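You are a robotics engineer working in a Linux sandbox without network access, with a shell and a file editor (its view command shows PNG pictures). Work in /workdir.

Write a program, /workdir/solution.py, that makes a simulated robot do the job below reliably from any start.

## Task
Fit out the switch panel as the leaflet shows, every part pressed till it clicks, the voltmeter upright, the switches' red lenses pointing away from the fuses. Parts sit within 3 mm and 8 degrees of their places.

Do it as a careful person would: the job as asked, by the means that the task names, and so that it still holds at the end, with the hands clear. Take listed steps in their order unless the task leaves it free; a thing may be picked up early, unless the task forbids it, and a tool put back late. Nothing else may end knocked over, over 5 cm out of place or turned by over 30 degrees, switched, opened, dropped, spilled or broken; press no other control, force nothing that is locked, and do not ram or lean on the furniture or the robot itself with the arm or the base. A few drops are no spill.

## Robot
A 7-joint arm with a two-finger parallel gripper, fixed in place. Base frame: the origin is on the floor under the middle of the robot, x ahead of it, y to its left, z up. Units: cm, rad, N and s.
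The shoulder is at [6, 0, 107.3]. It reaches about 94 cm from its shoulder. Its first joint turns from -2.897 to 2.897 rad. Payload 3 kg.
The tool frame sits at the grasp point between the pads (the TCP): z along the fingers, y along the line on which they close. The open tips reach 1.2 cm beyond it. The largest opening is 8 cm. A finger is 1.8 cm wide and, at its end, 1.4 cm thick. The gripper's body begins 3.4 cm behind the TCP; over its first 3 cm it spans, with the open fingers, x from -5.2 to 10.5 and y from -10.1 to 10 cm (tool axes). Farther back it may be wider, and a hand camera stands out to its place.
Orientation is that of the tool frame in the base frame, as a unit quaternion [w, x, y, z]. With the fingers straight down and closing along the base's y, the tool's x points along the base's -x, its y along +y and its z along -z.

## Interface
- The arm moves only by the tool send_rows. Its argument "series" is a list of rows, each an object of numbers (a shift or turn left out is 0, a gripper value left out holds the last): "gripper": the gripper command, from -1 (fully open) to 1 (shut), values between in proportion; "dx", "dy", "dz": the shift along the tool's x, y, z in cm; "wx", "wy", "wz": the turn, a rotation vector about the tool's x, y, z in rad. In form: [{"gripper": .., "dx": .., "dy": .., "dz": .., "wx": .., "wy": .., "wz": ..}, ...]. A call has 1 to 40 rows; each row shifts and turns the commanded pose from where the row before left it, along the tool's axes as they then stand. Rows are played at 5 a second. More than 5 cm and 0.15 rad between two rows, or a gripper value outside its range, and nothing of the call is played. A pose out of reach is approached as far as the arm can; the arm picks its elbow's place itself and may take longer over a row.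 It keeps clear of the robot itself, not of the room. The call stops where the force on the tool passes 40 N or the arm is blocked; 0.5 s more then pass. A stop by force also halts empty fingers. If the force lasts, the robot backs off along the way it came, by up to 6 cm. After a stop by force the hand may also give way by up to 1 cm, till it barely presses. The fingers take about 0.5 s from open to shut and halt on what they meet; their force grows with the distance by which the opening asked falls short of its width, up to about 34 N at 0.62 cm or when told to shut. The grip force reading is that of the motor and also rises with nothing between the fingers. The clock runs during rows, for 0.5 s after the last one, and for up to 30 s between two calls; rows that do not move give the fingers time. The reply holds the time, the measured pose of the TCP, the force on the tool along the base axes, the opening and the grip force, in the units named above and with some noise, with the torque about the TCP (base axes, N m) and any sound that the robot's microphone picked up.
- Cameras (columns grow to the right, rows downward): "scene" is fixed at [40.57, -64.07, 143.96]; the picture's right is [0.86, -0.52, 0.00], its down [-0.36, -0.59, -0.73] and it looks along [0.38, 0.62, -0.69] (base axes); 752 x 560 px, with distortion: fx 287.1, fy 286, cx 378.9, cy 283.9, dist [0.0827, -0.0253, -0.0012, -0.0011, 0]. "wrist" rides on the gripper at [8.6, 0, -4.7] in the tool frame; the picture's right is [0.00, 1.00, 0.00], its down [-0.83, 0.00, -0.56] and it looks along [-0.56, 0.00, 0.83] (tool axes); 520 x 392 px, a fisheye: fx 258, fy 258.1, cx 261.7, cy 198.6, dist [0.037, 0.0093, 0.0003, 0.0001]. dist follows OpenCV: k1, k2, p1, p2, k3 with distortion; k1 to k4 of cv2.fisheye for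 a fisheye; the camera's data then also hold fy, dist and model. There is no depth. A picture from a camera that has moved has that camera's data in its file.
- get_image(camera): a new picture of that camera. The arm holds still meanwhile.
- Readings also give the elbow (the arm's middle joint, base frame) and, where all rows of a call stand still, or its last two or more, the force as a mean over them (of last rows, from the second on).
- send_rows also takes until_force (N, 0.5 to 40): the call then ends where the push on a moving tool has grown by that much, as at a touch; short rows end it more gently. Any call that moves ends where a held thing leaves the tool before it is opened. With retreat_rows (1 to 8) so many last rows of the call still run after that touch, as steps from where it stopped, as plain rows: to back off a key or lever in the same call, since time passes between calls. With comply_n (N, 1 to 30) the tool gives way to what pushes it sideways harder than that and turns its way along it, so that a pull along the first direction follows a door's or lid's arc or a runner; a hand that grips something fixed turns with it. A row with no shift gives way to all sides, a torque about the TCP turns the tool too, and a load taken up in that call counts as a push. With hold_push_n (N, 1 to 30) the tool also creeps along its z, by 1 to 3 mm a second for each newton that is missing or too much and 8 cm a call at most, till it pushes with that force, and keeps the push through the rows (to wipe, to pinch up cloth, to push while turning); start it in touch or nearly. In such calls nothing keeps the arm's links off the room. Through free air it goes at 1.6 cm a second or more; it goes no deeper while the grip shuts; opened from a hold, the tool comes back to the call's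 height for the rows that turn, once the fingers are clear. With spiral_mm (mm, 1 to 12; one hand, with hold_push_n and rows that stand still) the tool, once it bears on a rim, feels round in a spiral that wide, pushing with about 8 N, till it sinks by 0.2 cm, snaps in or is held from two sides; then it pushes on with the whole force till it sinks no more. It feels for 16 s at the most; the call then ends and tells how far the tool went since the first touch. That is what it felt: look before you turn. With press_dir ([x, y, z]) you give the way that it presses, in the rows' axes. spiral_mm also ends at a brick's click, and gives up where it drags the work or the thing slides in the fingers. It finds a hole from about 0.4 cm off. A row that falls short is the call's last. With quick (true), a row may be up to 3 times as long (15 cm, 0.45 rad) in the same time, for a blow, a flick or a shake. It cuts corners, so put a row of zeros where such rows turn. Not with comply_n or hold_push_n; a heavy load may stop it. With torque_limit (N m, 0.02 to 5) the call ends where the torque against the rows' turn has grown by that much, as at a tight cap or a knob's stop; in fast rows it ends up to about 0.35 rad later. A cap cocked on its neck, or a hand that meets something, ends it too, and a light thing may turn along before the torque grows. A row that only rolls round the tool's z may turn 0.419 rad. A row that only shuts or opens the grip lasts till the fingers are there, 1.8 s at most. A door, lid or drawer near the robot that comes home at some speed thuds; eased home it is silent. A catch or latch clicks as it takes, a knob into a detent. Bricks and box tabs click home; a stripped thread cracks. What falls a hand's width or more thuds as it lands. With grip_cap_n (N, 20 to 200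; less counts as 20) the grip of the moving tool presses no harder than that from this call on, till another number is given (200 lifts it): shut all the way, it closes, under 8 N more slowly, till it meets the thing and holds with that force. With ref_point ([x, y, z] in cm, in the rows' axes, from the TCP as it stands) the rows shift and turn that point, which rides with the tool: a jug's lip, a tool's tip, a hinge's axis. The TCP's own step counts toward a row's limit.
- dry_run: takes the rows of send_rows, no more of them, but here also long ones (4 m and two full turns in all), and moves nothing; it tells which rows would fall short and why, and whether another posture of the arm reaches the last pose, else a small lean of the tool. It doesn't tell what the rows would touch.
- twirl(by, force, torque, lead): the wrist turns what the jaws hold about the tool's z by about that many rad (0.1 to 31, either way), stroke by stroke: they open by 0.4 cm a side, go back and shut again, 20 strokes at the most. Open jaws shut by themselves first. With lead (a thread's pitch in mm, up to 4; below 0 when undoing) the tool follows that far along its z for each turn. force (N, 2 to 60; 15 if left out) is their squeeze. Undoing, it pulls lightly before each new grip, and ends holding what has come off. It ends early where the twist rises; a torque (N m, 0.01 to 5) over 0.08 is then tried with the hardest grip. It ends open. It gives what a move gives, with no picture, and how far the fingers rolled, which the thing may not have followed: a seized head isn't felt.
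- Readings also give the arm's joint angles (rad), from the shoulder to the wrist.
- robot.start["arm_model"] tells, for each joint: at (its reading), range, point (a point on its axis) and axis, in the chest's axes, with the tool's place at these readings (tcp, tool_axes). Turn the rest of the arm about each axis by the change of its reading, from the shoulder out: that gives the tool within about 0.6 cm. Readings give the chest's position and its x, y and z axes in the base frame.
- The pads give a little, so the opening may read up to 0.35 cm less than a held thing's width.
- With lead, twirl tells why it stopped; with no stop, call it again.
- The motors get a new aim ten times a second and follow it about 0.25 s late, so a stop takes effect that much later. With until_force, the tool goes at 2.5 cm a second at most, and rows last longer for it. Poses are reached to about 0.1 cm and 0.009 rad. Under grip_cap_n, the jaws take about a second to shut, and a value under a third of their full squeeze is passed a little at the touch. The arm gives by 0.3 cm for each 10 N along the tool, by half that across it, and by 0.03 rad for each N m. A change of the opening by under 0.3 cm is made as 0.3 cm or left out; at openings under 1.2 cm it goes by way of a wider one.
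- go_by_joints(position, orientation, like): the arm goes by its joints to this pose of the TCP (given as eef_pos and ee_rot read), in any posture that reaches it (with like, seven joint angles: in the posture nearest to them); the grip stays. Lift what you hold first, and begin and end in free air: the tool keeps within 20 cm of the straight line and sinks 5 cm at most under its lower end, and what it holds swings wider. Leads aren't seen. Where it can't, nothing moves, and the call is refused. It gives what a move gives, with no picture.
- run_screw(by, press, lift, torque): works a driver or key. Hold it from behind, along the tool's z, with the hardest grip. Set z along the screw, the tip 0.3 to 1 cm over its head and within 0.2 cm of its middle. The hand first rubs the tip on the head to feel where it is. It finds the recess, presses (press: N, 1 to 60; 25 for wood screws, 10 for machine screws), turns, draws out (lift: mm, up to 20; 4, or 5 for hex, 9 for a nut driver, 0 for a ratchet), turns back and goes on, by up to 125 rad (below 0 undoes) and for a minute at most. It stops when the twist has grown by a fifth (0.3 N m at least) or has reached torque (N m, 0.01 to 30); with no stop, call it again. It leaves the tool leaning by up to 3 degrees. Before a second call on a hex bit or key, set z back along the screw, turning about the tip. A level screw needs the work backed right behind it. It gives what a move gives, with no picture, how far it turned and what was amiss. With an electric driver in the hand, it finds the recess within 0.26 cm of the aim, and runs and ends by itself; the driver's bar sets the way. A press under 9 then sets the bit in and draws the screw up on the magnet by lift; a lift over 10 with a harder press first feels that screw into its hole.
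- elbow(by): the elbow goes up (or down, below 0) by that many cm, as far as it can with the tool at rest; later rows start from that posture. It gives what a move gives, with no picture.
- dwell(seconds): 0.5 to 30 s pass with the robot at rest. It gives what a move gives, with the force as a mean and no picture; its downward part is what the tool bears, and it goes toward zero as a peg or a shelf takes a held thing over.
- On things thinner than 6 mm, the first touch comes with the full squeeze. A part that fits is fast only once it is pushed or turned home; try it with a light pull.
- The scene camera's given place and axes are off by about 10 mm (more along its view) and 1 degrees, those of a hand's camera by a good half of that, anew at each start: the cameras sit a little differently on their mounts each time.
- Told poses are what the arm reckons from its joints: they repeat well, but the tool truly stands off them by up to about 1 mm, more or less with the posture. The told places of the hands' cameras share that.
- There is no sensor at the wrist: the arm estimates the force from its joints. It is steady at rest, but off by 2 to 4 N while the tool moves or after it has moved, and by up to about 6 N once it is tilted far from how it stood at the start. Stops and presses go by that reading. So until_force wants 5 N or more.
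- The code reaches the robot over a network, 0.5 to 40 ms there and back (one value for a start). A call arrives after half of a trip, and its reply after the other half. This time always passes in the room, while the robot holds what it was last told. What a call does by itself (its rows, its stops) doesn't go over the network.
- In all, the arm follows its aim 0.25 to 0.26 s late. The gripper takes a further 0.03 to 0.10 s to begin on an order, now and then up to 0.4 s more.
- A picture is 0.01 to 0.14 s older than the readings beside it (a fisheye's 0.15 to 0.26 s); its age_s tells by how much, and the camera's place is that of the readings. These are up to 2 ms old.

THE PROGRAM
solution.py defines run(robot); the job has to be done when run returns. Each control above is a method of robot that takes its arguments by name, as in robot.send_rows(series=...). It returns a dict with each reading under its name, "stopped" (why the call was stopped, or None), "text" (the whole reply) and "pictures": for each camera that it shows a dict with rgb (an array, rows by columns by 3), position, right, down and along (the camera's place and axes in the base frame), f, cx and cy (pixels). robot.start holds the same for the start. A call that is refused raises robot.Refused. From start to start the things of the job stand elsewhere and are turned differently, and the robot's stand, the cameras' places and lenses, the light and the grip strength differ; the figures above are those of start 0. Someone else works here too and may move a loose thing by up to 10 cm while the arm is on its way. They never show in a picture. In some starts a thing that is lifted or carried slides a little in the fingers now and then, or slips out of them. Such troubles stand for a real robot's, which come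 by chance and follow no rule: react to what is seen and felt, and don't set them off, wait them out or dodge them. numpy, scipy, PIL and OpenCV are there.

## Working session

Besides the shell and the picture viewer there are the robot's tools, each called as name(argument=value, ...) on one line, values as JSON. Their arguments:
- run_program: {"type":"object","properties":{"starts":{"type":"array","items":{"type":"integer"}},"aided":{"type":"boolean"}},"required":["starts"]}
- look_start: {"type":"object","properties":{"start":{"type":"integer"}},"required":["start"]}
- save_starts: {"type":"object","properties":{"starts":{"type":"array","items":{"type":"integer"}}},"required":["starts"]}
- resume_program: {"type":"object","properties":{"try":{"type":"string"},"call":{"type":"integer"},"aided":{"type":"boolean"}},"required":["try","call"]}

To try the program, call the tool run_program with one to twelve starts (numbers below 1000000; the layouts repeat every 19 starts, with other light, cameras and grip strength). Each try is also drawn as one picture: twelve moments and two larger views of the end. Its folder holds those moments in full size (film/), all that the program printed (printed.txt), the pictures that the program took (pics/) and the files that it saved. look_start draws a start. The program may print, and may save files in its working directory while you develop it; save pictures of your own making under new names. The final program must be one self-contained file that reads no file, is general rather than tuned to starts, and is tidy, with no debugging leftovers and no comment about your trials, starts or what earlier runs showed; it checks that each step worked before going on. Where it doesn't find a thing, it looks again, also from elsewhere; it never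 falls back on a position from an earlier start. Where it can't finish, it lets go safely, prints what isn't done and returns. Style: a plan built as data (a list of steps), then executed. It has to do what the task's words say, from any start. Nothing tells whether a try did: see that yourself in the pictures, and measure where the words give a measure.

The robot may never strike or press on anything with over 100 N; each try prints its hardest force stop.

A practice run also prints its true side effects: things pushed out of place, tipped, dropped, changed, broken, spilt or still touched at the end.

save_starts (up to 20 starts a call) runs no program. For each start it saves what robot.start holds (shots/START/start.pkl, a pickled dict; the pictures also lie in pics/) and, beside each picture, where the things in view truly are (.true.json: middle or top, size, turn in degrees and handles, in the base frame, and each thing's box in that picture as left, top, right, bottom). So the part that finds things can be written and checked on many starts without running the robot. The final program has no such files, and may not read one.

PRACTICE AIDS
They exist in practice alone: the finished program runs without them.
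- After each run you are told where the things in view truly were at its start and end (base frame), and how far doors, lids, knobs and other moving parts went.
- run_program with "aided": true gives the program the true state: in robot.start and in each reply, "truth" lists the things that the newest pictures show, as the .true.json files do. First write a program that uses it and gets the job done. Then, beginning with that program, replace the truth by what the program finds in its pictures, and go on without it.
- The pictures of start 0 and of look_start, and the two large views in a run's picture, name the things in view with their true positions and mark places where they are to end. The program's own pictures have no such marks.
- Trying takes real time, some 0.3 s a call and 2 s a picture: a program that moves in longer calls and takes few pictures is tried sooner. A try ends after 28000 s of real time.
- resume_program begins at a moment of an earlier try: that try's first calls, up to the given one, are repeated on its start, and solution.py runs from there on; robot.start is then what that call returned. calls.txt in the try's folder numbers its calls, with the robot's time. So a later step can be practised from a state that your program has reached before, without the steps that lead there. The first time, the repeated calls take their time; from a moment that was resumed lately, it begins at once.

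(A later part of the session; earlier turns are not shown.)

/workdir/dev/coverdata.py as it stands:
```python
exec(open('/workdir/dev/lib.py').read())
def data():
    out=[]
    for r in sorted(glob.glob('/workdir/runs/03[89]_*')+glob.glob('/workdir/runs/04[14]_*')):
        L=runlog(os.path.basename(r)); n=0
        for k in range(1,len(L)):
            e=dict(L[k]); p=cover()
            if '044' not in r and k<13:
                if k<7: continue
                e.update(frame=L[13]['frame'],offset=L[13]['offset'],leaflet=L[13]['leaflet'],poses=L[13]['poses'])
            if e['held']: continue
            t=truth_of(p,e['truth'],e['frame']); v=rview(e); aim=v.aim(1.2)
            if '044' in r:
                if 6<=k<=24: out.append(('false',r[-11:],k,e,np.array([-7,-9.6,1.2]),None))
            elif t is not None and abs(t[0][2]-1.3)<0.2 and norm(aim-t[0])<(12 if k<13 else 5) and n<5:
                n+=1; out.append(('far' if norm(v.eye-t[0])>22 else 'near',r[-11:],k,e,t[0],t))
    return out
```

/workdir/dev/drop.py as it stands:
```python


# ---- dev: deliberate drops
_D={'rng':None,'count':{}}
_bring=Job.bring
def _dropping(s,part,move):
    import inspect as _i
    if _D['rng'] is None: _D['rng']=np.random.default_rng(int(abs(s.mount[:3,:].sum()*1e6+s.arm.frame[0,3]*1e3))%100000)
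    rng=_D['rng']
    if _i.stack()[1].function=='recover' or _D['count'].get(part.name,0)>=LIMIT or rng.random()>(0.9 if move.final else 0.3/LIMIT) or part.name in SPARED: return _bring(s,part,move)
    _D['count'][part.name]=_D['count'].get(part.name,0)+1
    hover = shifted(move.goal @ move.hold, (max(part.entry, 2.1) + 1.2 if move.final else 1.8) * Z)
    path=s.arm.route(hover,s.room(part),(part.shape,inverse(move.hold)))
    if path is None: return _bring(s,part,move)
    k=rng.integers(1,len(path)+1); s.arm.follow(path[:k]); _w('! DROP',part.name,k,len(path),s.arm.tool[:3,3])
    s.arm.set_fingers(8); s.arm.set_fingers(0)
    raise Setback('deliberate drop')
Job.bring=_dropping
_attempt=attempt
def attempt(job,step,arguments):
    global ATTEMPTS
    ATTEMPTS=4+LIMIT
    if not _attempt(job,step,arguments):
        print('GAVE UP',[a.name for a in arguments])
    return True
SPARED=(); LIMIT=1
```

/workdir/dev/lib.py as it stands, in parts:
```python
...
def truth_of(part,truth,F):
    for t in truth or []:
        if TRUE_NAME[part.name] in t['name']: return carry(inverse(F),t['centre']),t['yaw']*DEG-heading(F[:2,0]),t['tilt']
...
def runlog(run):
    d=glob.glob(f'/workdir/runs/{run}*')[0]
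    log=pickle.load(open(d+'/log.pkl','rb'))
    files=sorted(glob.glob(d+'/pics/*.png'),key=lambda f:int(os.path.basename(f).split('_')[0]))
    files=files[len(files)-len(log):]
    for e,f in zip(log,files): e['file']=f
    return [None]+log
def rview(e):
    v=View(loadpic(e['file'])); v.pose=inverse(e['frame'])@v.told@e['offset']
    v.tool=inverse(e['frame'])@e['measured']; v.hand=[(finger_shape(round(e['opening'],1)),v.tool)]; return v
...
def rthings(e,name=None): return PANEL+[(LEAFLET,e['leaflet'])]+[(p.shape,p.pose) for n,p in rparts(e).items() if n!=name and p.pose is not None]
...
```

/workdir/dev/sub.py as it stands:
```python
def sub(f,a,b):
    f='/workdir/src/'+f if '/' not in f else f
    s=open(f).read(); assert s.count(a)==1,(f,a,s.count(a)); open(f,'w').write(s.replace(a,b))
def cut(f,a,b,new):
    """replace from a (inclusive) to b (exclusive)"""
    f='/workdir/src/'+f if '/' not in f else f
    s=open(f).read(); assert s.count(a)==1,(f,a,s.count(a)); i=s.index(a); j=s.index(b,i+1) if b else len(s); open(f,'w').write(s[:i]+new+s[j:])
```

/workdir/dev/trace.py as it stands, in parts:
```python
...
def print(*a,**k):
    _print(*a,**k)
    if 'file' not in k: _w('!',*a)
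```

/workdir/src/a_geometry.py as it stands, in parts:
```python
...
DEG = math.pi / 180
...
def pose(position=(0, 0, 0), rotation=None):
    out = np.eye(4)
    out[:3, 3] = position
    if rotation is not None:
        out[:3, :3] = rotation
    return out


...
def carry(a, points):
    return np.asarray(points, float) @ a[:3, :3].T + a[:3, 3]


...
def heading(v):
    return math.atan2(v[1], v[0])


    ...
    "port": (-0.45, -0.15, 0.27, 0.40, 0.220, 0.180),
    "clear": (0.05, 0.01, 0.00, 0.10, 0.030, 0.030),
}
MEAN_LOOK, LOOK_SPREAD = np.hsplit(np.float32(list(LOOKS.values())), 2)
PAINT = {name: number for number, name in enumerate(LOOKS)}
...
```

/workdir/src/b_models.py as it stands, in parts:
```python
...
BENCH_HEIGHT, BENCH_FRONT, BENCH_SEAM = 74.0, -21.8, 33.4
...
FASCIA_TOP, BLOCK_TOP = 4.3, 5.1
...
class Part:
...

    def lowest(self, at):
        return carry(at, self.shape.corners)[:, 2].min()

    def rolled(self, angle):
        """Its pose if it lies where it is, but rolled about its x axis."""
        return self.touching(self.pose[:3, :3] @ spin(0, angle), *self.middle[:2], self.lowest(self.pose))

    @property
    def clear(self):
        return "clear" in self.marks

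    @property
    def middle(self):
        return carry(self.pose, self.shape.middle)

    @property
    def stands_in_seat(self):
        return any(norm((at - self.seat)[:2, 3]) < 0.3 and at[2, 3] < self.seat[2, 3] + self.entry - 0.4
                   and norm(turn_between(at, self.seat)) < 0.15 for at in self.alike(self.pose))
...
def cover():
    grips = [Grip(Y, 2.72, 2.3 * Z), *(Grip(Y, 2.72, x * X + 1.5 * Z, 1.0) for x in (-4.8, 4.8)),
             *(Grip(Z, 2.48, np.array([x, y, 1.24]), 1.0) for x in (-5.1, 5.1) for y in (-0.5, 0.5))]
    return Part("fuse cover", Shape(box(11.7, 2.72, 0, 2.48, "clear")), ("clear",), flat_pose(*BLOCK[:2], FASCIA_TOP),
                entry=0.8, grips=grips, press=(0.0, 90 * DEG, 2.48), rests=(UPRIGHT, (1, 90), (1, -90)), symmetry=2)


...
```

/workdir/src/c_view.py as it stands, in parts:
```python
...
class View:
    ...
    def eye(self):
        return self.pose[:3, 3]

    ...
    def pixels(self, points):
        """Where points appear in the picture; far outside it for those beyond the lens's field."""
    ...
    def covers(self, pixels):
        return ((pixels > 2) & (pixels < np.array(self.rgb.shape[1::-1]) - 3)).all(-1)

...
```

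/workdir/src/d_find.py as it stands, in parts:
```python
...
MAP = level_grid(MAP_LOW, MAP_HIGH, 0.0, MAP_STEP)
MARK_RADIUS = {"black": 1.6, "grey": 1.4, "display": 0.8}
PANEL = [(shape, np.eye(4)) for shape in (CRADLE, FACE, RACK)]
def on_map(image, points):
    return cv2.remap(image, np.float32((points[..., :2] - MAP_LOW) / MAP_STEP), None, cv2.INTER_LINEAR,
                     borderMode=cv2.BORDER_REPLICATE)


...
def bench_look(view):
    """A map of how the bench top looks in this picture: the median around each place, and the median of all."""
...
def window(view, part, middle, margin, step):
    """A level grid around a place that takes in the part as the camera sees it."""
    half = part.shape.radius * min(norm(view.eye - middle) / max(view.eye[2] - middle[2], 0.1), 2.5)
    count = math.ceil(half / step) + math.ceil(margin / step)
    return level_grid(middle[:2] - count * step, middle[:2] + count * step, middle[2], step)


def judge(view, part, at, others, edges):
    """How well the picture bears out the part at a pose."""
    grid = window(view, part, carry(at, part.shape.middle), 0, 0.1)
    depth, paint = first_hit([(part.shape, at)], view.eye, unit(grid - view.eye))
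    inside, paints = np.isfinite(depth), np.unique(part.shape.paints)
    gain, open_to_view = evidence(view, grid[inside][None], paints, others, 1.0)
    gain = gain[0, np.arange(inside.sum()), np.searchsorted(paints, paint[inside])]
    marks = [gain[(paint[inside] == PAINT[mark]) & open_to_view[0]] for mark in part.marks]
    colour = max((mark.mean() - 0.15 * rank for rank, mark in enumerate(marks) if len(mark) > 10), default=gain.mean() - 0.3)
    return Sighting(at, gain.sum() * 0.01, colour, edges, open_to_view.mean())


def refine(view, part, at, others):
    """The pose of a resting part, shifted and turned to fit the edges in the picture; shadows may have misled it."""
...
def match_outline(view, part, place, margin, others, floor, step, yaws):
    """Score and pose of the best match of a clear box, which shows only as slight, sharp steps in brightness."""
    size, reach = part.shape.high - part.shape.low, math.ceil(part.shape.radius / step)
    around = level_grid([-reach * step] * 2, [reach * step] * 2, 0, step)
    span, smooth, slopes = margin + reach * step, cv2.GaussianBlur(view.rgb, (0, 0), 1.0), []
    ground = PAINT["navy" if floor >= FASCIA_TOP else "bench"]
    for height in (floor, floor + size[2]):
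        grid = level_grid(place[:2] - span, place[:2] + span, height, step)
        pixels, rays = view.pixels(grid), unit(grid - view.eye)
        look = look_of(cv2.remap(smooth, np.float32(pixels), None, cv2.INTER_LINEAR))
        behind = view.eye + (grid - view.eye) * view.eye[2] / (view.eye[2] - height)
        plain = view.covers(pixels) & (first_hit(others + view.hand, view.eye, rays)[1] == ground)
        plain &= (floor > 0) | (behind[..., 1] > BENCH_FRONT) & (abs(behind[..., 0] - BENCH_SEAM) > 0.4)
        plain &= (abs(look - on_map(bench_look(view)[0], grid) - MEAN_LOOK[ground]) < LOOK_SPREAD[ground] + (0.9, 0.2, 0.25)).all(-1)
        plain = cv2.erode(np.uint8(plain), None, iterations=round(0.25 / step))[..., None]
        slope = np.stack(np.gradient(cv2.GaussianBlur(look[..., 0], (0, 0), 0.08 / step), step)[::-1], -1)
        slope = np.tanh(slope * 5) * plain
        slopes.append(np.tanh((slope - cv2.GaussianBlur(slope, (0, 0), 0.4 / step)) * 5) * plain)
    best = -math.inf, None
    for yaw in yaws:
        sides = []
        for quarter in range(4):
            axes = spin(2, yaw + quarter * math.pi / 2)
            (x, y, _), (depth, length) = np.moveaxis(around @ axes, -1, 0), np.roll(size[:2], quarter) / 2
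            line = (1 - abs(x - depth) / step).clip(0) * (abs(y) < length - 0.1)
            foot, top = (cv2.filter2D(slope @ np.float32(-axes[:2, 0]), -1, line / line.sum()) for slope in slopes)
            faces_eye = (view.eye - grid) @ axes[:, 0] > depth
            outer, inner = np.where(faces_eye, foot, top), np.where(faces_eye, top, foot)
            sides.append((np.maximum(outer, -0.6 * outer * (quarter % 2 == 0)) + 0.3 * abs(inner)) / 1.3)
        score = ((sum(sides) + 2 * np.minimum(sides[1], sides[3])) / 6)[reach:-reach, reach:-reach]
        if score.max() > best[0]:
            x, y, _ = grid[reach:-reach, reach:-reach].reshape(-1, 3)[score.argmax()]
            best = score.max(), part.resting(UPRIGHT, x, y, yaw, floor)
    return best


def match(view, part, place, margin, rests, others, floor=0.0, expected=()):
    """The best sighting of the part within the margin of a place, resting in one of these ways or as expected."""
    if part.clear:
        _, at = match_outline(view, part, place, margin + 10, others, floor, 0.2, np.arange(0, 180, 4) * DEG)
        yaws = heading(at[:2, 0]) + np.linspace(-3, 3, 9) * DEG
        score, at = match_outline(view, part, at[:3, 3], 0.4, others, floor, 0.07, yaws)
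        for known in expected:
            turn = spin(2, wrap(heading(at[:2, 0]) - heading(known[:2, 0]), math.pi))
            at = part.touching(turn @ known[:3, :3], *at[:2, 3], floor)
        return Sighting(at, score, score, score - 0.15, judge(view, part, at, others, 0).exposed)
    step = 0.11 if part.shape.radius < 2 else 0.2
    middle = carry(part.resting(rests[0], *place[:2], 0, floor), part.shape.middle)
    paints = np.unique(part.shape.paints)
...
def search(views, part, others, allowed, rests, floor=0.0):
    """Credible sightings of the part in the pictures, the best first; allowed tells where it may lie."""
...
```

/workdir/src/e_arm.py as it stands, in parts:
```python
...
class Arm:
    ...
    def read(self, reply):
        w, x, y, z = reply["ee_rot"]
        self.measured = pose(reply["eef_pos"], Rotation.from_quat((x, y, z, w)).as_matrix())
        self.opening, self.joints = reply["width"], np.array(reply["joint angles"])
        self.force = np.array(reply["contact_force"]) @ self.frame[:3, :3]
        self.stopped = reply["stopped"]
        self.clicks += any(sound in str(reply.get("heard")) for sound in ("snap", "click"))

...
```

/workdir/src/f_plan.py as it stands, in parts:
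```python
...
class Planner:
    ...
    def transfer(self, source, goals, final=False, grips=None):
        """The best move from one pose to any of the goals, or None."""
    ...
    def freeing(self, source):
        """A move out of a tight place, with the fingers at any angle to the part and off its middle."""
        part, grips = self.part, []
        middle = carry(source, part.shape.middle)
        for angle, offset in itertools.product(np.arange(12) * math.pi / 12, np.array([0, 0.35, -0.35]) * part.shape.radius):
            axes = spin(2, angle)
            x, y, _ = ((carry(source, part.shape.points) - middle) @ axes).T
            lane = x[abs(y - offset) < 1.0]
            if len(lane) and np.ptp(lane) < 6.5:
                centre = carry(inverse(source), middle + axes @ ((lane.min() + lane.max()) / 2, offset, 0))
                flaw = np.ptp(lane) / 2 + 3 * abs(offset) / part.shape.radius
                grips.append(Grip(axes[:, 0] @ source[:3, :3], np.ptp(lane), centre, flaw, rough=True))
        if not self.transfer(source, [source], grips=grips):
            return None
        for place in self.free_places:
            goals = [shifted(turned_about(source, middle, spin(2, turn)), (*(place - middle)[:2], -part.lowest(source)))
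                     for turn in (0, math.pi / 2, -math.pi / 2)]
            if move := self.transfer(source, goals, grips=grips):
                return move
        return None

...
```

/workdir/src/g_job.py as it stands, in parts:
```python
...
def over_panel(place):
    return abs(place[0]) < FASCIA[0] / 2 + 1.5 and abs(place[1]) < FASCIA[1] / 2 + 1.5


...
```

View /tmp/m.png

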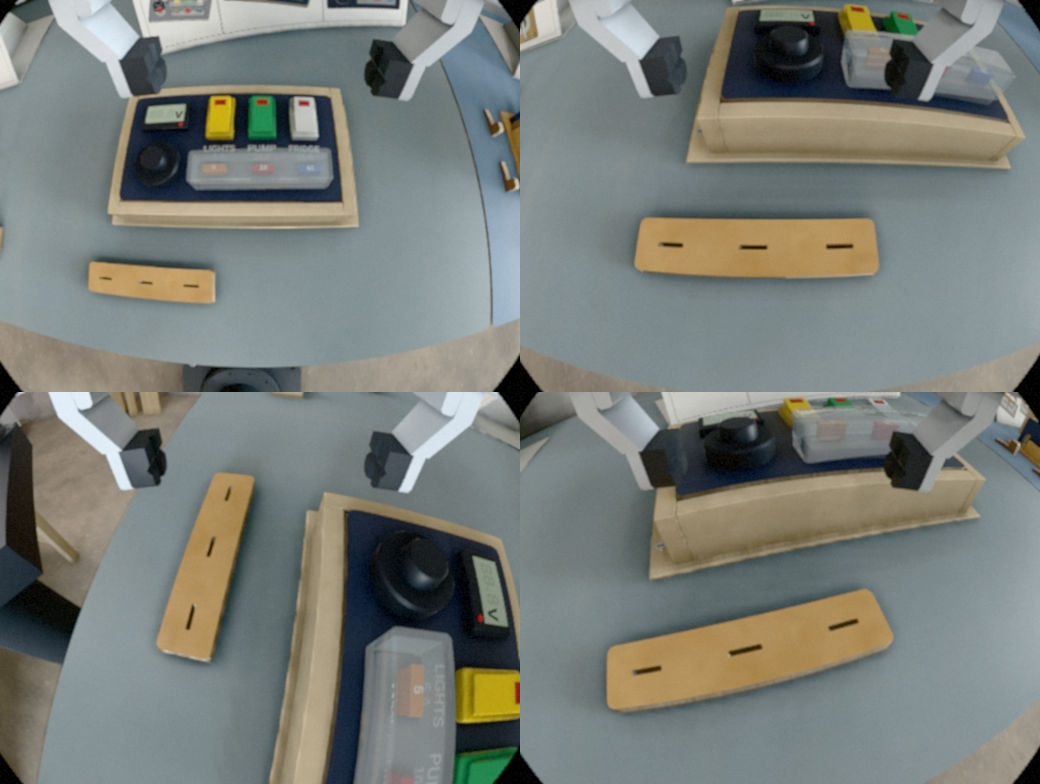

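```bash
cd /workdir && export OMP_NUM_THREADS=1 OPENBLAS_NUM_THREADS=1 && cat > /tmp/e.py <<'EOF'
exec(open('/workdir/dev/sub.py').read())
sub('a_geometry.py','"clear": (0.05, 0.01, 0.00, 0.10, 0.030, 0.030)','"clear": (0.00, 0.04, 0.00, 0.17, 0.040, 0.030)')
sub('b_models.py','''    @property
    def clear(self):
        return "clear" in self.marks
''','''    def faint(self, floor):
        """Whether it shows only as an outline there, as a clear part does on the pale bench."""
        return self.clear and floor < FASCIA_TOP - 0.5

    @property
    def clear(self):
        return "clear" in self.marks
''')
sub('d_find.py','''    ground = PAINT["navy" if floor >= FASCIA_TOP else "bench"]
''','')
sub('d_find.py','[1] == ground)','[1] == PAINT["bench"])')
sub('d_find.py','''        plain &= (floor > 0) | (behind[..., 1] > BENCH_FRONT) & (abs(behind[..., 0] - BENCH_SEAM) > 0.4)
        plain &= (abs(look - on_map(bench_look(view)[0], grid) - MEAN_LOOK[ground]) < LOOK_SPREAD[ground] + (0.9, 0.2, 0.25)).all(-1)
''','''        plain &= (behind[..., 1] > BENCH_FRONT) & (abs(behind[..., 0] - BENCH_SEAM) > 0.4)
        plain &= (abs(look - on_map(bench_look(view)[0], grid)) < (1.15, 0.235, 0.285)).all(-1)
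''')
sub('d_find.py','''        score = ((sum(sides) + 2 * np.minimum(sides[1], sides[3])) / 6)[reach:-reach, reach:-reach]
''','''        score = (sum(sides) + 2 * np.minimum(sides[1], sides[3])) / 6
        score = (score - (score - np.maximum(sides[0], sides[2])).clip(0) * 0.8)[reach:-reach, reach:-reach]
''')
sub('d_find.py','''as expected."""
    if part.clear:''','''as expected."""
    if part.faint(floor):''')
sub('d_find.py','''    if part.clear:
        return max(guesses, key=lambda seen: seen.merit)
''','''    if part.faint(floor):
        return replace(max(guesses, key=lambda seen: seen.merit), edges=np.mean([seen.edges for seen in guesses]))
''')
sub('d_find.py','''    if part.clear:
        found = [match(''','''    if part.faint(floor):
        found = [match(''')
sub('d_find.py','"display": 0.8}','"display": 0.8, "clear": 1.6}')
EOF
python /tmp/e.py && cat > /tmp/b.py <<'EOF'
exec(open('/workdir/dev/lib.py').read())
L=runlog('044')
ims=[]
for k in range(6,len(L)):
    e=L[k]; v=rview(e); p=cover(); t=truth_of(p,e['truth'],e['frame'])
    if t is None: continue
    t0=time.time()
    f=search([v],p,rthings(e,p.name),over_panel,p.rests,FASCIA_TOP)
    g=search([v],p,rthings(e,p.name),lambda p:True,p.rests,0)
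    print(k,v.eye.round(0),[(carry(s.pose,p.shape.middle).round(1),round(heading(s.pose[:2,0])/DEG),'c%.2f e%.2f x%.2f'%(s.colour,s.edges,s.exposed)) for s in f[:1]+g[:1]],'%.1f'%(time.time()-t0))
    if k>24: break
EOF
python /tmp/b.py
```

```text
6 [  3. -11.  26.] [(array([ 2.8, -2.9,  5.5]), 0, 'c0.49 e0.81 x1.00')] 1.6
7 [ -7. -16.  15.] [(array([ 4.5, -2.5,  5.5]), 6, 'c0.60 e0.73 x0.59')] 2.1
8 [-0. -9. 15.] [(array([-4.2, -9.6,  1.2]), 3, 'c0.55 e0.40 x1.00')] 2.1
9 [ -8. -18.  12.] [(array([ 3.1, -3. ,  5.5]), 1, 'c0.64 e0.66 x0.57')] 1.8
10 [ -7. -14.  16.] [(array([ 3. , -2.8,  5.5]), 4, 'c0.60 e0.78 x0.51')] 1.6
11 [ -6. -17.  26.] [(array([ 3. , -3.1,  5.5]), -178, 'c0.58 e0.74 x0.94')] 1.9
12 [-12. -13.  26.] [(array([ 3.1, -3.2,  5.5]), 1, 'c0.57 e0.93 x1.00'), (array([ -6. , -10. ,   1.2]), -2, 'c0.64 e0.49 x1.00')] 1.8
13 [-12. -13.  15.] [(array([ 3.1, -2.9,  5.5]), 3, 'c0.59 e0.85 x0.67')] 2.3
14 [ -2. -15.  15.] [(array([ 2.7, -2.6,  5.5]), 6, 'c0.65 e0.90 x0.73')] 2.2
15 [-1. -7. 26.] [(array([ 2.9, -3.3,  5.5]), 1, 'c0.52 e0.91 x1.00')] 1.7
16 [ -7. -16.  15.] [(array([ 4.6, -2.5,  5.5]), 5, 'c0.59 e0.78 x0.61')] 2.1
17 [-0. -9. 15.] [] 2.0
18 [ -7. -18.  12.] [(array([ 3. , -2.9,  5.5]), 1, 'c0.54 e0.70 x0.60')] 2.7
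19 [ -7. -14.  16.] [(array([ 4.3, -2.8,  5.5]), 4, 'c0.57 e0.73 x0.64')] 2.0
20 [ -7. -17.  26.] [(array([ 3. , -3.1,  5.5]), 1, 'c0.56 e0.75 x0.94')] 2.0
21 [-13. -13.  26.] [(array([ 3. , -3.2,  5.5]), 1, 'c0.56 e0.94 x1.00')] 1.7
22 [-13. -13.  15.] [(array([ 3.2, -2.9,  5.5]), 3, 'c0.56 e0.90 x0.62')] 2.0
23 [ -3. -15.  15.] [(array([ 2.8, -2.7,  5.5]), -175, 'c0.64 e0.84 x0.69')] 2.4
24 [-1. -7. 26.] [(array([ 2.9, -3.3,  5.5]), 1, 'c0.50 e0.95 x1.00')] 1.9
25 [ -7. -16.  15.] [(array([ 4.5, -2.5,  5.5]), 6, 'c0.58 e0.79 x0.61')] 2.0
```

```bash
cd /workdir && export OMP_NUM_THREADS=1 OPENBLAS_NUM_THREADS=1 && cat > /tmp/b.py <<'EOF'
exec(open('/workdir/dev/lib.py').read())
jobs=[]
for r in sorted(glob.glob('/workdir/runs/039_*')+glob.glob('/workdir/runs/041_*')):
    L=runlog(os.path.basename(r)); n=0
    for k in range(len(L)-1,12,-1):
        e=L[k]
        if e['camera']!='wrist' or e['held'] or e['poses']['fuse cover'] is None or over_panel(e['poses']['fuse cover'][:3,3]): continue
        v=rview(e)
        if v.covers(v.pixels(np.array([[-2.6,-3.4,5],[9,-3.4,5]]))).all() and n<4: n+=1; jobs.append((r[-11:],k,e))
def one(j):
    r,k,e=j; v=rview(e); p=cover()
    f=search([v],p,rthings(e,p.name),over_panel,p.rests,FASCIA_TOP)
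    s=refine(v,p,p.seat,rthings(e,p.name))
    return (r,k,'seat c%.2f e%.2f'%(s.colour,s.edges),[(carry(s.pose,p.shape.middle).round(1),round(heading(s.pose[:2,0])/DEG),'c%.2f e%.2f x%.2f'%(s.colour,s.edges,s.exposed)) for s in f[:1]])
import multiprocessing as mp
cv2.setNumThreads(1)
with mp.Pool(2) as Q:
    for r in Q.map(one,jobs): print(*r)
EOF
python /tmp/b.py; sed -i 's/^exec(src.*$/exec(src[i:j].replace("            best = score.max(), part","            global SIDES; SIDES=np.array([s[reach:-reach, reach:-reach].ravel()[score.argmax()] for s in sides])\\n            best = score.max(), part"))/' /tmp/a.py; python /tmp/a.py | head -6
```

```text
near
0.66 e0.5,1.0 l0.6,0.6 d0.6; 0.67 e0.0,1.0 l0.7,0.9; 0.72 e0.1,1.0 l0.8,1.0; 0.73 e0.1,1.0 l0.8,1.0; 0.76 e0.1,1.0 l0.9,0.9; 0.76 e0.8,1.0 l0.6,0.8; 0.81 e0.3,0.9 l0.9,1.0; 0.81 e0.5,1.1 l0.8,0.8; 0.82 e0.6,1.0 l0.8,0.8; 0.84 e0.3,1.0 l0.9,1.0; 0.85 e0.7,1.0 l0.8,1.0; 0.88 e0.7,0.9 l0.9,1.1; 0.90 e0.9,1.0 l0.9,0.9; 0.92 e0.7,1.2 l0.8,1.2; 0.95 e0.8,0.9 l1.0,1.0; 1.00 e0.7,1.2 l1.0,1.1; 1.06 e0.7,1.2 l1.1,1.2; 1.09 e1.1,1.1 l1.1,1.1; 1.10 e0.9,1.2 l1.1,1.2; 1.11 e0.7,1.4 l1.1,1.2; 1.12 e1.1,1.2 l1.1,1.2; 1.12 e1.2,1.3 l1.0,1.2; 1.12 e1.0,1.1 l1.1,1.2; 1.19 e1.0,1.2 l1.2,1.3
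far
0.51 e0.9,0.9 l0.2,0.6; 0.52 e0.9,0.9 l0.2,0.7; 0.73 e0.3,0.8 l0.8,0.9; 0.76 e0.5,0.8 l0.8,0.8; 0.84 e0.4,0.9 l0.9,1.0; 0.86 e0.8,1.0 l0.8,0.9; 0.87 e0.2,0.9 l1.0,1.0; 0.88 e1.0,1.0 l0.8,1.0; 0.92 e0.9,1.0 l0.9,0.9; 0.94 e1.0,1.0 l0.9,0.9; 0.97 e0.8,1.0 l1.0,1.0; 0.99 e0.2,1.2 l1.1,1.2; 1.10 e0.8,1.1 l1.2,1.2; 1.17 e1.1,1.2 l1.2,1.2; 1.27 e1.2,1.3 l1.3,1.3; 1.27 e1.2,1.3 l1.3,1.3; 1.30 e1.3,1.3 l1.3,1.3; 1.32 e1.2,1.4 l1.3,1.3; 1.32 e1.2,1.4 l1.3,1.3
false
0.30 e0.4,0.5 l0.0,0.9; 0.34 e0.2,0.4 l0.3,0.4; 0.34 e0.2,0.3 l0.2,0.8; 0.34 e0.1,0.5 l0.3,0.7; 0.34 e0.1,0.4 l0.2,0.9; 0.34 e0.1,0.4 l0.3,0.7; 0.35 e0.1,0.3 l0.8,0.8; 0.35 e0.0,0.4 l0.4,0.4; 0.36 e0.3,0.4 l0.2,0.8; 0.39 e0.3,0.5 l0.3,0.8; 0.39 e0.2,0.4 l0.3,0.9; 0.40 e0.4,0.4 l0.4,0.4; 0.41 e0.2,0.4 l0.4,0.6; 0.43 e0.0,0.4 l0.8,0.8; 0.43 e0.1,0.4 l0.5,0.8; 0.43 e0.3,0.4 l0.7,0.9; 0.45 e0.1,0.4 l0.7,0.8; 0.52 e0.1,0.5 l0.8,0.9; 0.58 e0.2,0.6 l0.6,0.8multiprocessing.pool.RemoteTraceback: 
"""
Traceback (most recent call last):
  File "/tmp/b.py", line 13, in one
    s=refine(v,p,p.seat,rthings(e,p.name))
  File "/workdir/src/d_find.py", line 110, in refine
    return judge(view, part, best[1], others, best[0])
  File "/workdir/src/d_find.py", line 91, in judge
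    gain, open_to_view = evidence(view, grid[inside][None], paints, others, 1.0)
                         ~~~~~~~~^^^^^^^^^^^^^^^^^^^^^^^^^^^^^^^^^^^^^^^^^^^^^^^
  File "/workdir/src/d_find.py", line 52, in evidence
    look = look_of(view.colours(pixels)) - on_map(bench_look(view)[0], grid)
                   ~~~~~~~~~~~~^^^^^^^^
  File "/workdir/src/c_view.py", line 49, in colours
    return cv2.remap(self.rgb, pixels.astype(np.float32), None, cv2.INTER_LINEAR)
           ~~~~~~~~~^^^^^^^^^^^^^^^^^^^^^^^^^^^^^^^^^^^^^^^^^^^^^^^^^^^^^^^^^^^^^
cv2.error: OpenCV(4.12.0) /io/opencv/modules/imgproc/src/imgwarp.cpp:1713: error: (-215:Assertion failed) dst.cols < SHRT_MAX && dst.rows < SHRT_MAX && src.cols < SHRT_MAX && src.rows < SHRT_MAX in function 'remap'

"""

The above exception was the direct cause of the following exception:

Traceback (most recent call last):
  File "/tmp/b.py", line 18, in <module>
    for r in Q.map(one,jobs): print(*r)
             ~~~~~^^^^^^^^^^
cv2.error: OpenCV(4.12.0) /io/opencv/modules/imgproc/src/imgwarp.cpp:1713: error: (-215:Assertion failed) dst.cols < SHRT_MAX && dst.rows < SHRT_MAX && src.cols < SHRT_MAX && src.rows < SHRT_MAX in function 'remap'
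```

```bash
cd /workdir && export OMP_NUM_THREADS=1 OPENBLAS_NUM_THREADS=1 && cat > /tmp/e.py <<'EOF'
exec(open('/workdir/dev/sub.py').read())
sub('d_find.py','''    grid = window(view, part, carry(at, part.shape.middle), 0, 0.1)
''','''    step = max(0.1, part.shape.radius / 30)
    grid = window(view, part, carry(at, part.shape.middle), 0, step)
''')
sub('d_find.py','gain.sum() * 0.01,','gain.sum() * step ** 2,')
EOF
python /tmp/e.py; python /tmp/b.py
```

```text
/039_start0 252 seat c-0.30 e0.45 []
/039_start0 249 seat c-0.52 e0.45 []
/039_start0 244 seat c-0.30 e0.30 []
/039_start0 241 seat c-0.50 e0.47 []
039_start10 39 seat c0.59 e0.00 []
039_start10 30 seat c-0.53 e0.68 []
039_start10 21 seat c-0.24 e0.46 []
039_start11 35 seat c-0.66 e0.66 []
039_start11 34 seat c-0.75 e0.00 []
039_start11 27 seat c-0.78 e0.00 []
039_start11 19 seat c-0.36 e0.47 []
039_start12 47 seat c-0.60 e0.39 []
039_start12 45 seat c-0.52 e0.46 []
039_start12 34 seat c-0.12 e0.65 []
039_start12 30 seat c-0.16 e0.47 []
039_start13 35 seat c-0.37 e0.88 []
039_start13 32 seat c-0.30 e0.00 []
039_start13 28 seat c-0.53 e0.42 []
039_start13 27 seat c-0.87 e0.48 []
039_start14 43 seat c-0.40 e0.44 []
039_start14 39 seat c-0.50 e0.64 []
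039_start14 32 seat c0.33 e0.37 []
039_start14 29 seat c-0.25 e0.53 []
/039_start2 44 seat c-0.32 e0.65 []
/039_start2 43 seat c-0.51 e0.00 []
/039_start2 37 seat c-0.31 e0.36 []
/039_start2 34 seat c0.06 e0.00 []
/039_start4 66 seat c-0.27 e0.66 []
/039_start4 65 seat c-0.15 e0.42 []
/039_start4 63 seat c-0.26 e0.66 []
/039_start4 62 seat c-0.43 e0.71 []
/039_start5 33 seat c-0.50 e0.29 []
/039_start5 28 seat c0.02 e0.56 []
/039_start5 27 seat c-0.20 e0.49 []
/039_start5 25 seat c0.01 e0.48 [(array([ 2.6, -1. ,  5.5]), 1, 'c0.35 e0.56 x0.58')]
/039_start9 38 seat c0.25 e0.30 [(array([-5.8, -6.9,  5.5]), 180, 'c0.33 e0.74 x0.52')]
/039_start9 33 seat c-0.47 e0.41 []
/039_start9 32 seat c-0.45 e0.22 []
/039_start9 27 seat c-0.48 e0.44 []
/041_start0 80 seat c-0.67 e0.42 []
/041_start0 78 seat c-0.63 e0.54 []
/041_start0 77 seat c-0.64 e0.52 []
/041_start0 75 seat c-0.60 e0.00 []
041_start13 192 seat c-0.63 e0.60 []
041_start13 150 seat c-0.64 e0.00 []
041_start13 146 seat c-0.60 e0.00 []
041_start13 103 seat c-0.81 e0.00 []
/041_start2 103 seat c-0.77 e0.44 []
/041_start2 100 seat c-0.68 e0.41 []
/041_start2 99 seat c-0.65 e0.32 []
/041_start2 97 seat c-0.61 e0.52 []
/041_start4 236 seat c-0.43 e0.52 []
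/041_start4 235 seat c-0.52 e0.49 []
/041_start4 233 seat c-0.41 e0.41 []
/041_start4 232 seat c-0.62 e0.58 []
```

```bash
cd /workdir && python dev/resume.py 039_start5 'dust cap' 7 LIMIT=4; cat dev/tr.sh
```

```text
039_start5 421
# usage: tr.sh RUN 'from-pattern' N [all]
f=$(ls -d /workdir/runs/$1*|head -1)/trace.txt
if [ -n "$4" ]; then awk -v p="$2" '$0~p{f=1} f' $f | head -$3 | cut -c1-165
else awk -v p="$2" '$0~p{f=1} f' $f | grep -v '^   [0-9]' | grep -v '^> \(pick\|bring\|put_\|press\|insert\)' | awk '/^# (spot|search|hold)/{printf "%s",$0; next} {print}' | sed 's/  */ /g' | head -$3 | cut -c1-175; fi
```

resume_program(try="039_start5", call=421, aided=true)

```text
start 5: the program ran to its end; ended at 1617 s after 764 calls; force stops 0; side effects: none; picture: runs/045_start5/film.png
truly, at the start (base frame, cm): battery voltmeter middle [36.8, 62.2, 75.4], turned 39.0 degrees; round charger middle [18.3, 48.1, 75.7], turned 67.0 degrees; yellow rocker switch middle [49.3, 18.3, 75.2], turned 159.0 degrees; green rocker switch middle [61.2, 28.1, 75.2], turned 131.0 degrees; white rocker switch middle [67.0, 33.5, 75.2], turned -47.0 degrees; orange blade fuse middle [42.4, 72.1, 74.3], turned 117.0 degrees; red blade fuse middle [51.8, 53.6, 74.3], turned 179.0 degrees; blue blade fuse middle [57.1, 18.7, 74.3], turned 44.0 degrees; clear fuse cover middle [33.4, 29.0, 75.2], turned 127.0 degrees; black dust cap middle [28.3, 55.3, 75.0], turned 70.0 degrees; swivel spout middle [11.4, 57.4, 79.3], turned -45.0 degrees; red inlet valve middle [9.2, 62.9, 76.0], turned -45.0 degrees; yellow outlet valve middle [5.6, 66.5, 76.0], turned -45.0 degrees; black riser middle [16.2, 71.4, 76.6], turned -45.0 degrees; switch panel fascia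 middle [45.9, 41.7, 78.2], turned -45.0 degrees
truly, at the end (base frame, cm): battery voltmeter middle [43.3, 48.2, 77.7], turned -45.0 degrees; yellow rocker switch middle [47.1, 44.0, 77.9], turned -45.0 degrees; green rocker switch middle [49.9, 41.2, 77.9], turned -45.0 degrees; white rocker switch middle [52.7, 38.4, 77.9], turned -45.0 degrees; orange blade fuse middle [43.0, 39.9, 79.5], turned -48.0 degrees; red blade fuse middle [45.8, 37.1, 79.4], turned -43.0 degrees; blue blade fuse middle [48.6, 34.3, 79.5], turned 137.0 degrees; clear fuse cover middle [56.3, 28.5, 77.5], turned -14.0 degrees; black dust cap middle [39.6, 44.6, 79.5], turned 67.0 degrees; switch panel fascia middle [45.9, 41.8, 78.2], turned -45.0 degrees; leaflet middle [71.3, 59.5, 87.3], turned -31.0 degrees; swivel spout middle [11.4, 57.4, 79.3], turned -45.0 degrees; walnut wedge middle [73.0, 12.9, 75.1], turned 45.0 degrees; walnut wedge middle [79.3, 19.3, 75.1], turned 45.0 degrees
Setback: deliberate drop.
Setback: deliberate drop.
Setback: deliberate drop.
Setback: the fingers closed to 1.1 cm on the fuse cover.
Setback: the fuse cover is nowhere to be seen.
Setback: the fuse cover is nowhere to be seen.
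Setback: deliberate drop.
Setback: deliberate drop.
Setback: the fuse cover lies on another side.
GAVE UP ['fuse cover']
The panel is fitted out.
unfitted ['fuse cover'] calls 762 cpu 288
```

```bash
cd /workdir && sh dev/tr.sh 045 'approach fuse cover' 90
```

```text
> approach fuse cover
# plan fuse cover final w2.72 o4.12 rough False merit 4.1 pick [-188. 0. 0.] place [-0. 0. 0.] at [ 3.2 -3.4 4.3] hold [0. 0. 2.3]
# spot fuse cover [sup 0.8 col 0.76 edge 0.61 exp 1.00] [ -0.14 -17.89 1.24] yaw 172.0 true-est [ 0.34 0.05 -0.04] tyaw 172 tilt 0
! DROP fuse cover 24 26 [ 3.19 -3.92 9.83]
! Setback: deliberate drop.
> recover
> find fuse cover
# search fuse cover [-5.17 -9.84 1.24] yaw 1.8 true-est [7.7 5.93 5.06] tyaw 3 tilt 17
# space fuse cover 
 [sup 0.4 col 0.45 edge 0.25 exp 1.00] [-5.62 -9.48 1.24] yaw 0.0 true-est [8.15 5.57 5.06] tyaw 3 tilt 17
# search fuse cover [ 2.44 -3.96 5.54] yaw 2.4 true-est [0.1 0.05 0.76] tyaw 3 tilt 17
# space fuse cover 
 [sup 19.7 col 0.48 edge 0.82 exp 1.00] [ 2.46 -3.9 6.26] yaw 2.7 true-est [ 0.07 -0.01 0.04] tyaw 3 tilt 17
> approach fuse cover
# plan fuse cover stage w3.4071737132379183 o4.81 rough True merit 1.8 pick [0. 0. 0.] place [0. 0. 0.] at [26.06 -3.63 0.8 ] hold [0.03 0.15 1.72]
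# spot fuse cover [sup 16.3 col 0.33 edge 0.70 exp 1.00] [ 2.48 -3.92 6.26] yaw 2.6 true-est [0.05 0.01 0.04] tyaw 3 tilt 17
> approach fuse cover
# plan fuse cover stage w3.4071737132379174 o4.81 rough True merit 3.1 pick [0. 0. 0.] place [0. 0. 0.] at [26.06 -3.63 0.8 ] hold [0. 0. 1.24]
# spot fuse cover [sup 0.5 col 0.52 edge 0.37 exp 1.00] [25.98 -3.68 1.98] yaw 0.8 true-est [ 0.03 -0.24 -0.78] tyaw -1 tilt 0
# spot fuse cover [sup 0.8 col 0.78 edge 0.63 exp 1.00] [25.85 -3.88 1.98] yaw -0.7 true-est [ 0.16 -0.04 -0.78] tyaw -1 tilt 0
> approach fuse cover
# plan fuse cover stage w3.4071737132379174 o4.81 rough True merit 3.1 pick [0. 0. 0.] place [0. 0. 0.] at [26.06 -3.63 0.8 ] hold [0. 0. 1.24]
# spot fuse cover [sup 0.5 col 0.48 edge 0.33 exp 1.00] [25.59 -3.95 1.98] yaw 2.5 true-est [ 0.56 -0.11 -0.78] tyaw 2 tilt 0
# spot fuse cover [sup 0.8 col 0.80 edge 0.65 exp 1.00] [26.05 -4.08 1.98] yaw 1.8 true-est [ 0.1 0.02 -0.78] tyaw 2 tilt 0
> approach fuse cover
# plan fuse cover stage w3.4071737132379174 o4.81 rough True merit 3.1 pick [0. 0. 0.] place [0. 0. 0.] at [26.06 -3.63 0.8 ] hold [0. 0. 1.24]
# spot fuse cover [sup 0.5 col 0.52 edge 0.37 exp 1.00] [25.98 -3.82 1.98] yaw 2.5 true-est [ 0.1 -0.17 -0.78] tyaw 2 tilt 0
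# spot fuse cover [sup 0.8 col 0.80 edge 0.65 exp 1.00] [26.19 -3.95 1.98] yaw 2.5 true-est [-0.11 -0.04 -0.78] tyaw 2 tilt 0
! DROP fuse cover 1 2 [26.04 -4.02 3.68]
! Setback: deliberate drop.
> recover
> approach fuse cover
# plan fuse cover stage w3.401985458366324 o4.80 rough True merit 3.1 pick [0. 0. 0.] place [0. 0. 0.] at [26.06 -3.63 0.8 ] hold [0. 0. 1.24]
# spot fuse cover [sup 0.5 col 0.53 edge 0.38 exp 1.00] [26.11 -3.9 1.98] yaw 2.5 true-est [-0.03 -0.09 -0.58] tyaw -0 tilt 90
# spot fuse cover [sup 0.8 col 0.80 edge 0.65 exp 1.00] [25.98 -4.03 1.98] yaw -0.0 true-est [ 0.1 0.04 -0.58] tyaw -0 tilt 90
! Setback: the fingers closed to 1.1 cm on the fuse cover.
> recover
> find fuse cover
# search fuse cover None# search fuse cover None# search fuse cover None# search fuse cover None# search fuse cover [-3.61 -4.61 5.54] yaw 0.0 true-est [-12.95 -7.22 13.76] ty
# space fuse cover 
 [sup -30.1 col -0.45 edge 0.20 exp 0.94] [-5.02 -6.84 10.15] yaw -165.1 true-est [1.33 6.61 3.25] tyaw 169 tilt 123
# search fuse cover [10.14 5.74 5.54] yaw 100.4 true-est [ -5.84 -17.64 13.66] tyaw 88 tilt 122
# space fuse cover 
 [sup -9.9 col -0.23 edge 0.31 exp 1.00] [12.14 7.8 5.54] yaw 152.0 true-est [-3.52 2. 7.86] tyaw 188 tilt 123
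# search fuse cover None# search fuse cover None# search fuse cover None# search fuse cover None# search fuse cover None# search fuse cover None# search fuse cover [5.15 2.83 
# space fuse cover 
 [sup -22.6 col -0.40 edge 0.22 exp 0.97] [ 6.85 1.23 10.15] yaw 8.6 true-est [-5.87 2.92 3.15] tyaw -121 tilt 123
# search fuse cover None# search fuse cover None# search fuse cover None# search fuse cover None# search fuse cover [-9.34 -0.07 5.54] yaw 90.0 true-est [-9.48 6.2 13.36] tyaw
# space fuse cover 
 [sup -24.9 col -0.44 edge 0.33 exp 0.94] [-12.36 -1.17 10.37] yaw 0.7 true-est [5.13 4.89 3.03] tyaw 139 tilt 125
# search fuse cover None# search fuse cover None# search fuse cover None# search fuse cover None# search fuse cover [ 8.24 -1.27 5.54] yaw 90.1 true-est [-6.13 8.39 13.66] tya
# space fuse cover 
 [sup -16.3 col -0.41 edge 0.39 exp 1.00] [ 9.81 -2.6 6.08] yaw -6.2 true-est [0.51 5.19 7.12] tyaw 138 tilt 125
! Setback: the fuse cover is nowhere to be seen.
> recover
> find fuse cover
# search fuse cover None# search fuse cover None# search fuse cover [-6.58 -9.56 1.24] yaw -1.5 true-est [10.95 8.61 17.76] tyaw 89 tilt 124
# space fuse cover 
 [sup 0.4 col 0.42 edge 0.23 exp 1.00] [-8.16 -9.4 1.24] yaw 175.2 true-est [0.01 3.86 7.76] tyaw 184 tilt 128
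# search fuse cover None# search fuse cover None# search fuse cover [ 8.94 -0.06 5.54] yaw 90.0 true-est [ -4.64 -11.71 13.56] tyaw 84 tilt 128
# space fuse cover 
 [sup -21.0 col -0.46 edge 0.29 exp 1.00] [7.11 1.97 5.54] yaw 89.4 true-est [0.16 1.97 7.76] tyaw 184 tilt 129
# search fuse cover None# search fuse cover None# search fuse cover None# search fuse cover None# search fuse cover None# search fuse cover [-11.2 -0.71 5.54] yaw 21.5 true-es
# space fuse cover 
 [sup -4.4 col -0.07 edge 0.38 exp 0.94] [-13.84 -2.49 10.33] yaw -90.6 true-est [-1.45 3.11 2.87] tyaw -126 tilt 129
# search fuse cover [2.38 2.86 5.54] yaw 0.1 true-est [ 0.92 -11.23 13.46] tyaw 134 tilt 128
# space fuse cover 
 [sup -9.6 col -0.22 edge 0.19 exp 0.79] [ 0.26 5.73 10.15] yaw 37.9 true-est [-2.04 -1.66 3.05] tyaw -125 tilt 129
# search fuse cover None# search fuse cover None# search fuse cover None# search fuse cover [-5.48 -9.46 1.24] yaw 0.0 true-est [ 7.59 5.83 17.76] tyaw 34 tilt 129
# space fuse cover 
 [sup 0.4 col 0.37 edge 0.19 exp 1.00] [-9.52 -9.98 1.24] yaw 174.5 true-est [6.05 4.44 7.66] tyaw 133 tilt 131
# search fuse cover [-9.36 1.33 5.54] yaw 90.2 true-est [-9.53 5.01 13.36] tyaw 33 tilt 131
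# space fuse cover 
 [sup -8.6 col -0.17 edge 0.17 exp 0.88] [-11.16 -1.07 11.03] yaw 86.0 true-est [3.87 6.28 2.17] tyaw 134 tilt 131
# search fuse cover None# search fuse cover None# search fuse cover None# search fuse cover [33.29 5.86 1.24] yaw 38.5 true-est [-10.18 0.48 17.66] tyaw 34 tilt 131
# space fuse cover 
 [sup 0.4 col 0.39 edge 0.22 exp 1.00] [40.31 -4.32 1.24] yaw 133.5 true-est [-5.04 14.05 7.56] tyaw 133 tilt 132
# search fuse cover [ 7.27 -0.01 5.54] yaw 89.9 true-est [-5.16 7.13 13.46] tyaw 34 tilt 132
# space fuse cover 
 [sup -26.3 col -0.57 edge 0.26 exp 1.00] [ 5.84 -0.73 10.15] yaw -138.6 true-est [3.48 4.59 2.95] tyaw 133 tilt 132
! Setback: the fuse cover is nowhere to be seen.
> recover
> find fuse cover
# search fuse cover None# search fuse cover None# search fuse cover [8.95 0. 5.54] yaw 90.1 true-est [-4.72 -0.81 13.36] tyaw 84 tilt 132
# space fuse cover 
 [sup -19.1 col -0.48 edge 0.21 exp 1.00] [10.9 -1.42 5.54] yaw 19.1 true-est [-1.58 5.71 12.06] tyaw 184 tilt 133
# search fuse cover None# search fuse cover None# search fuse cover [ 8.93 -1.89 5.54] yaw 90.4 true-est [ -4.77 -10.01 13.36] tyaw 84 tilt 133
# space fuse cover 
 [sup -14.0 col -0.32 edge 0.21 exp 1.00] [6.82 0.85 5.54] yaw 88.9 true-est [0.45 1.11 7.56] tyaw 184 tilt 134
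# search fuse cover None# search fuse cover None# search fuse cover None# search fuse cover [-6.69 -9.41 1.24] yaw 0.8 true-est [10. 12.08 17.56] tyaw 134 tilt 134
```

```bash
cd /workdir && cat > /tmp/e.py <<'EOF'
exec(open('/workdir/dev/sub.py').read())
sub('f_plan.py','''            if move := self.transfer(source, goals, grips=grips):
                return move
''','''            if move := self.transfer(source, goals, grips=grips):
                return replace(move, sure=False)
''')
sub('f_plan.py','''        middle = carry(source, part.shape.middle)
        for angle, offset''','''        middle = carry(source, part.shape.middle)
        rise = 1.0 if part.clear else 0.0   # lower down, a pad could slip into the hollow cover
        for angle, offset''')
sub('f_plan.py','((lane.min() + lane.max()) / 2, offset, 0))','((lane.min() + lane.max()) / 2, offset, rise))')
EOF
python /tmp/e.py; sh dev/tr.sh 045 'approach fuse cover' 400 | tail -32; python dev/resume.py 039_start5 'dust cap' 11 LIMIT=3 "SPARED=('dust cap',)"
```

```text
# 735 dry row 7, 8 (row 7: joint 3, 7 at its end (1 is at the shoulder); short by 3.2 cm and 0.07 rad; another posture of the arm 
# 736 dry row 17, 18 (row 17: joint 7 at its end (1 is at the shoulder); short by 0.1 cm and 0.105 rad; another posture of the arm
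# 737 dry row 17, 18, 19 (row 17: joint 7 at its end (1 is at the shoulder); short by 0.0 cm and 0.401 rad; another posture of the
# 738 dry row 5, 6 (row 5: joint 3, 7 at its end (1 is at the shoulder); short by 0.3 cm and 0.122 rad; another posture of the arm
# 739 dry row 6, 7 (row 6: joint 3, 7 at its end (1 is at the shoulder); short by 0.3 cm and 0.122 rad; another posture of the arm
# 740 dry row 7, 8, 9 (row 7: joint 3, 7 at its end (1 is at the shoulder); short by 1.3 cm and 0.017 rad; another posture of the 
# spot fuse cover [sup 0.6 col 0.56 edge 0.41 exp 1.00] [17.34 -2.91 1.24] yaw 47.3 true-est [-0.95 1.11 2.36] tyaw 32 tilt 102
! Setback: the fuse cover lies on another side.
> recover
! GAVE UP ['fuse cover']
# inspect charger 
 [sup 0.0 col -0.30 edge 0.00 exp 0.00] [-6.4 -2.5 3.51] yaw 0.0
# inspect voltmeter 
 [sup 11.7 col 0.97 edge 0.77 exp 1.00] [-6.41 2.71 3.69] yaw -0.2 true-est [0.03 0.02 0. ] tyaw -0 tilt 0
# inspect white switch 
 [sup 10.0 col 0.85 edge 0.76 exp 1.00] [7.23 2.31 3.91] yaw 0.3 true-est [-0.03 0.14 -0.01] tyaw -0 tilt 0
# inspect green switch 
 [sup 8.1 col 0.76 edge 0.75 exp 1.00] [3.14 2.29 3.91] yaw 1.1 true-est [ 0.1 0.16 -0.01] tyaw -0 tilt 0
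# inspect yellow switch 
 [sup 8.9 col 0.87 edge 0.82 exp 1.00] [-0.78 2.32 3.91] yaw 0.5 true-est [ 0.06 0.14 -0.01] tyaw -0 tilt 0
# inspect blue fuse 
 [sup 0.6 col 0.38 edge 0.67 exp 1.00] [ 7.32 -3.42 5.38] yaw 3.0 true-est [-0.12 0.07 0.12] tyaw 182 tilt 0
# inspect red fuse 
 [sup 0.8 col 0.60 edge 0.56 exp 1.00] [ 3.22 -3.42 5.38] yaw 1.7 true-est [0.01 0.08 0.02] tyaw 2 tilt 1
# inspect orange fuse 
 [sup 0.9 col 0.67 edge 0.77 exp 1.00] [-0.8 -3.4 5.38] yaw -2.8 true-est [0.08 0.05 0.12] tyaw -3 tilt 1
# inspect dust cap 
 [sup 9.3 col 0.58 edge 0.64 exp 1.00] [-6.67 -2.46 5.43] yaw 0.4 true-est [0.22 0.03 0.07] tyaw 112 tilt 0
# inspect fuse cover 
 [sup -21.8 col -0.55 edge 0.60 exp 1.00] [ 2.21 -3.15 5.54] yaw -0.4 true-est [14.54 1.15 -2.04] tyaw 31 tilt 101
! The panel is fitted out.
! unfitted ['fuse cover'] calls 762 cpu 288
039_start5 421
```

resume_program(try="039_start5", call=421, aided=true)

```text
start 5: the program ran to its end; ended at 959 s after 267 calls; force stops 0; side effects: none; picture: runs/046_start5/film.png
truly, at the start (base frame, cm): battery voltmeter middle [36.8, 62.2, 75.4], turned 39.0 degrees; round charger middle [18.3, 48.1, 75.7], turned 67.0 degrees; yellow rocker switch middle [49.3, 18.3, 75.2], turned 159.0 degrees; green rocker switch middle [61.2, 28.1, 75.2], turned 131.0 degrees; white rocker switch middle [67.0, 33.5, 75.2], turned -47.0 degrees; orange blade fuse middle [42.4, 72.1, 74.3], turned 117.0 degrees; red blade fuse middle [51.8, 53.6, 74.3], turned 179.0 degrees; blue blade fuse middle [57.1, 18.7, 74.3], turned 44.0 degrees; clear fuse cover middle [33.4, 29.0, 75.2], turned 127.0 degrees; black dust cap middle [28.3, 55.3, 75.0], turned 70.0 degrees; swivel spout middle [11.4,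 57.4, 79.3], turned -45.0 degrees; red inlet valve middle [9.2, 62.9, 76.0], turned -45.0 degrees; yellow outlet valve middle [5.6, 66.5, 76.0], turned -45.0 degrees; black riser middle [16.2, 71.4, 76.6], turned -45.0 degrees; switch panel fascia middle [45.9, 41.7, 78.2], turned -45.0 degrees
truly, at the end (base frame, cm): battery voltmeter middle [43.3, 48.1, 77.7], turned -45.0 degrees; yellow rocker switch middle [47.1, 43.9, 77.9], turned -45.0 degrees; green rocker switch middle [49.9, 41.1, 77.9], turned -45.0 degrees; white rocker switch middle [52.7, 38.3, 77.9], turned -45.0 degrees; orange blade fuse middle [43.0, 39.8, 79.5], turned -45.0 degrees; red blade fuse middle [45.8, 37.0, 79.5], turned -44.0 degrees; blue blade fuse middle [48.6, 34.2, 79.5], turned 135.0 degrees; clear fuse cover middle [45.8, 37.0, 79.6], turned -45.0 degrees; black dust cap middle [39.6, 44.4, 79.4], turned 68.0 degrees; switch panel fascia middle [45.9, 41.7, 78.2], turned -45.0 degrees; leaflet middle [71.3, 59.5, 87.3], turned -31.0 degrees; swivel spout middle [11.4, 57.4, 79.3], turned -45.0 degrees; walnut wedge middle [73.0, 12.9, 75.1], turned 45.0 degrees; walnut wedge middle [79.3, 19.3, 75.1], turned 45.0 degrees
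Setback: deliberate drop.
Setback: deliberate drop.
Setback: the fuse cover lies on another side.
Setback: deliberate drop.
Setback: the fuse cover lies on another side.
The panel is fitted out.
unfitted [] calls 265 cpu 46
```

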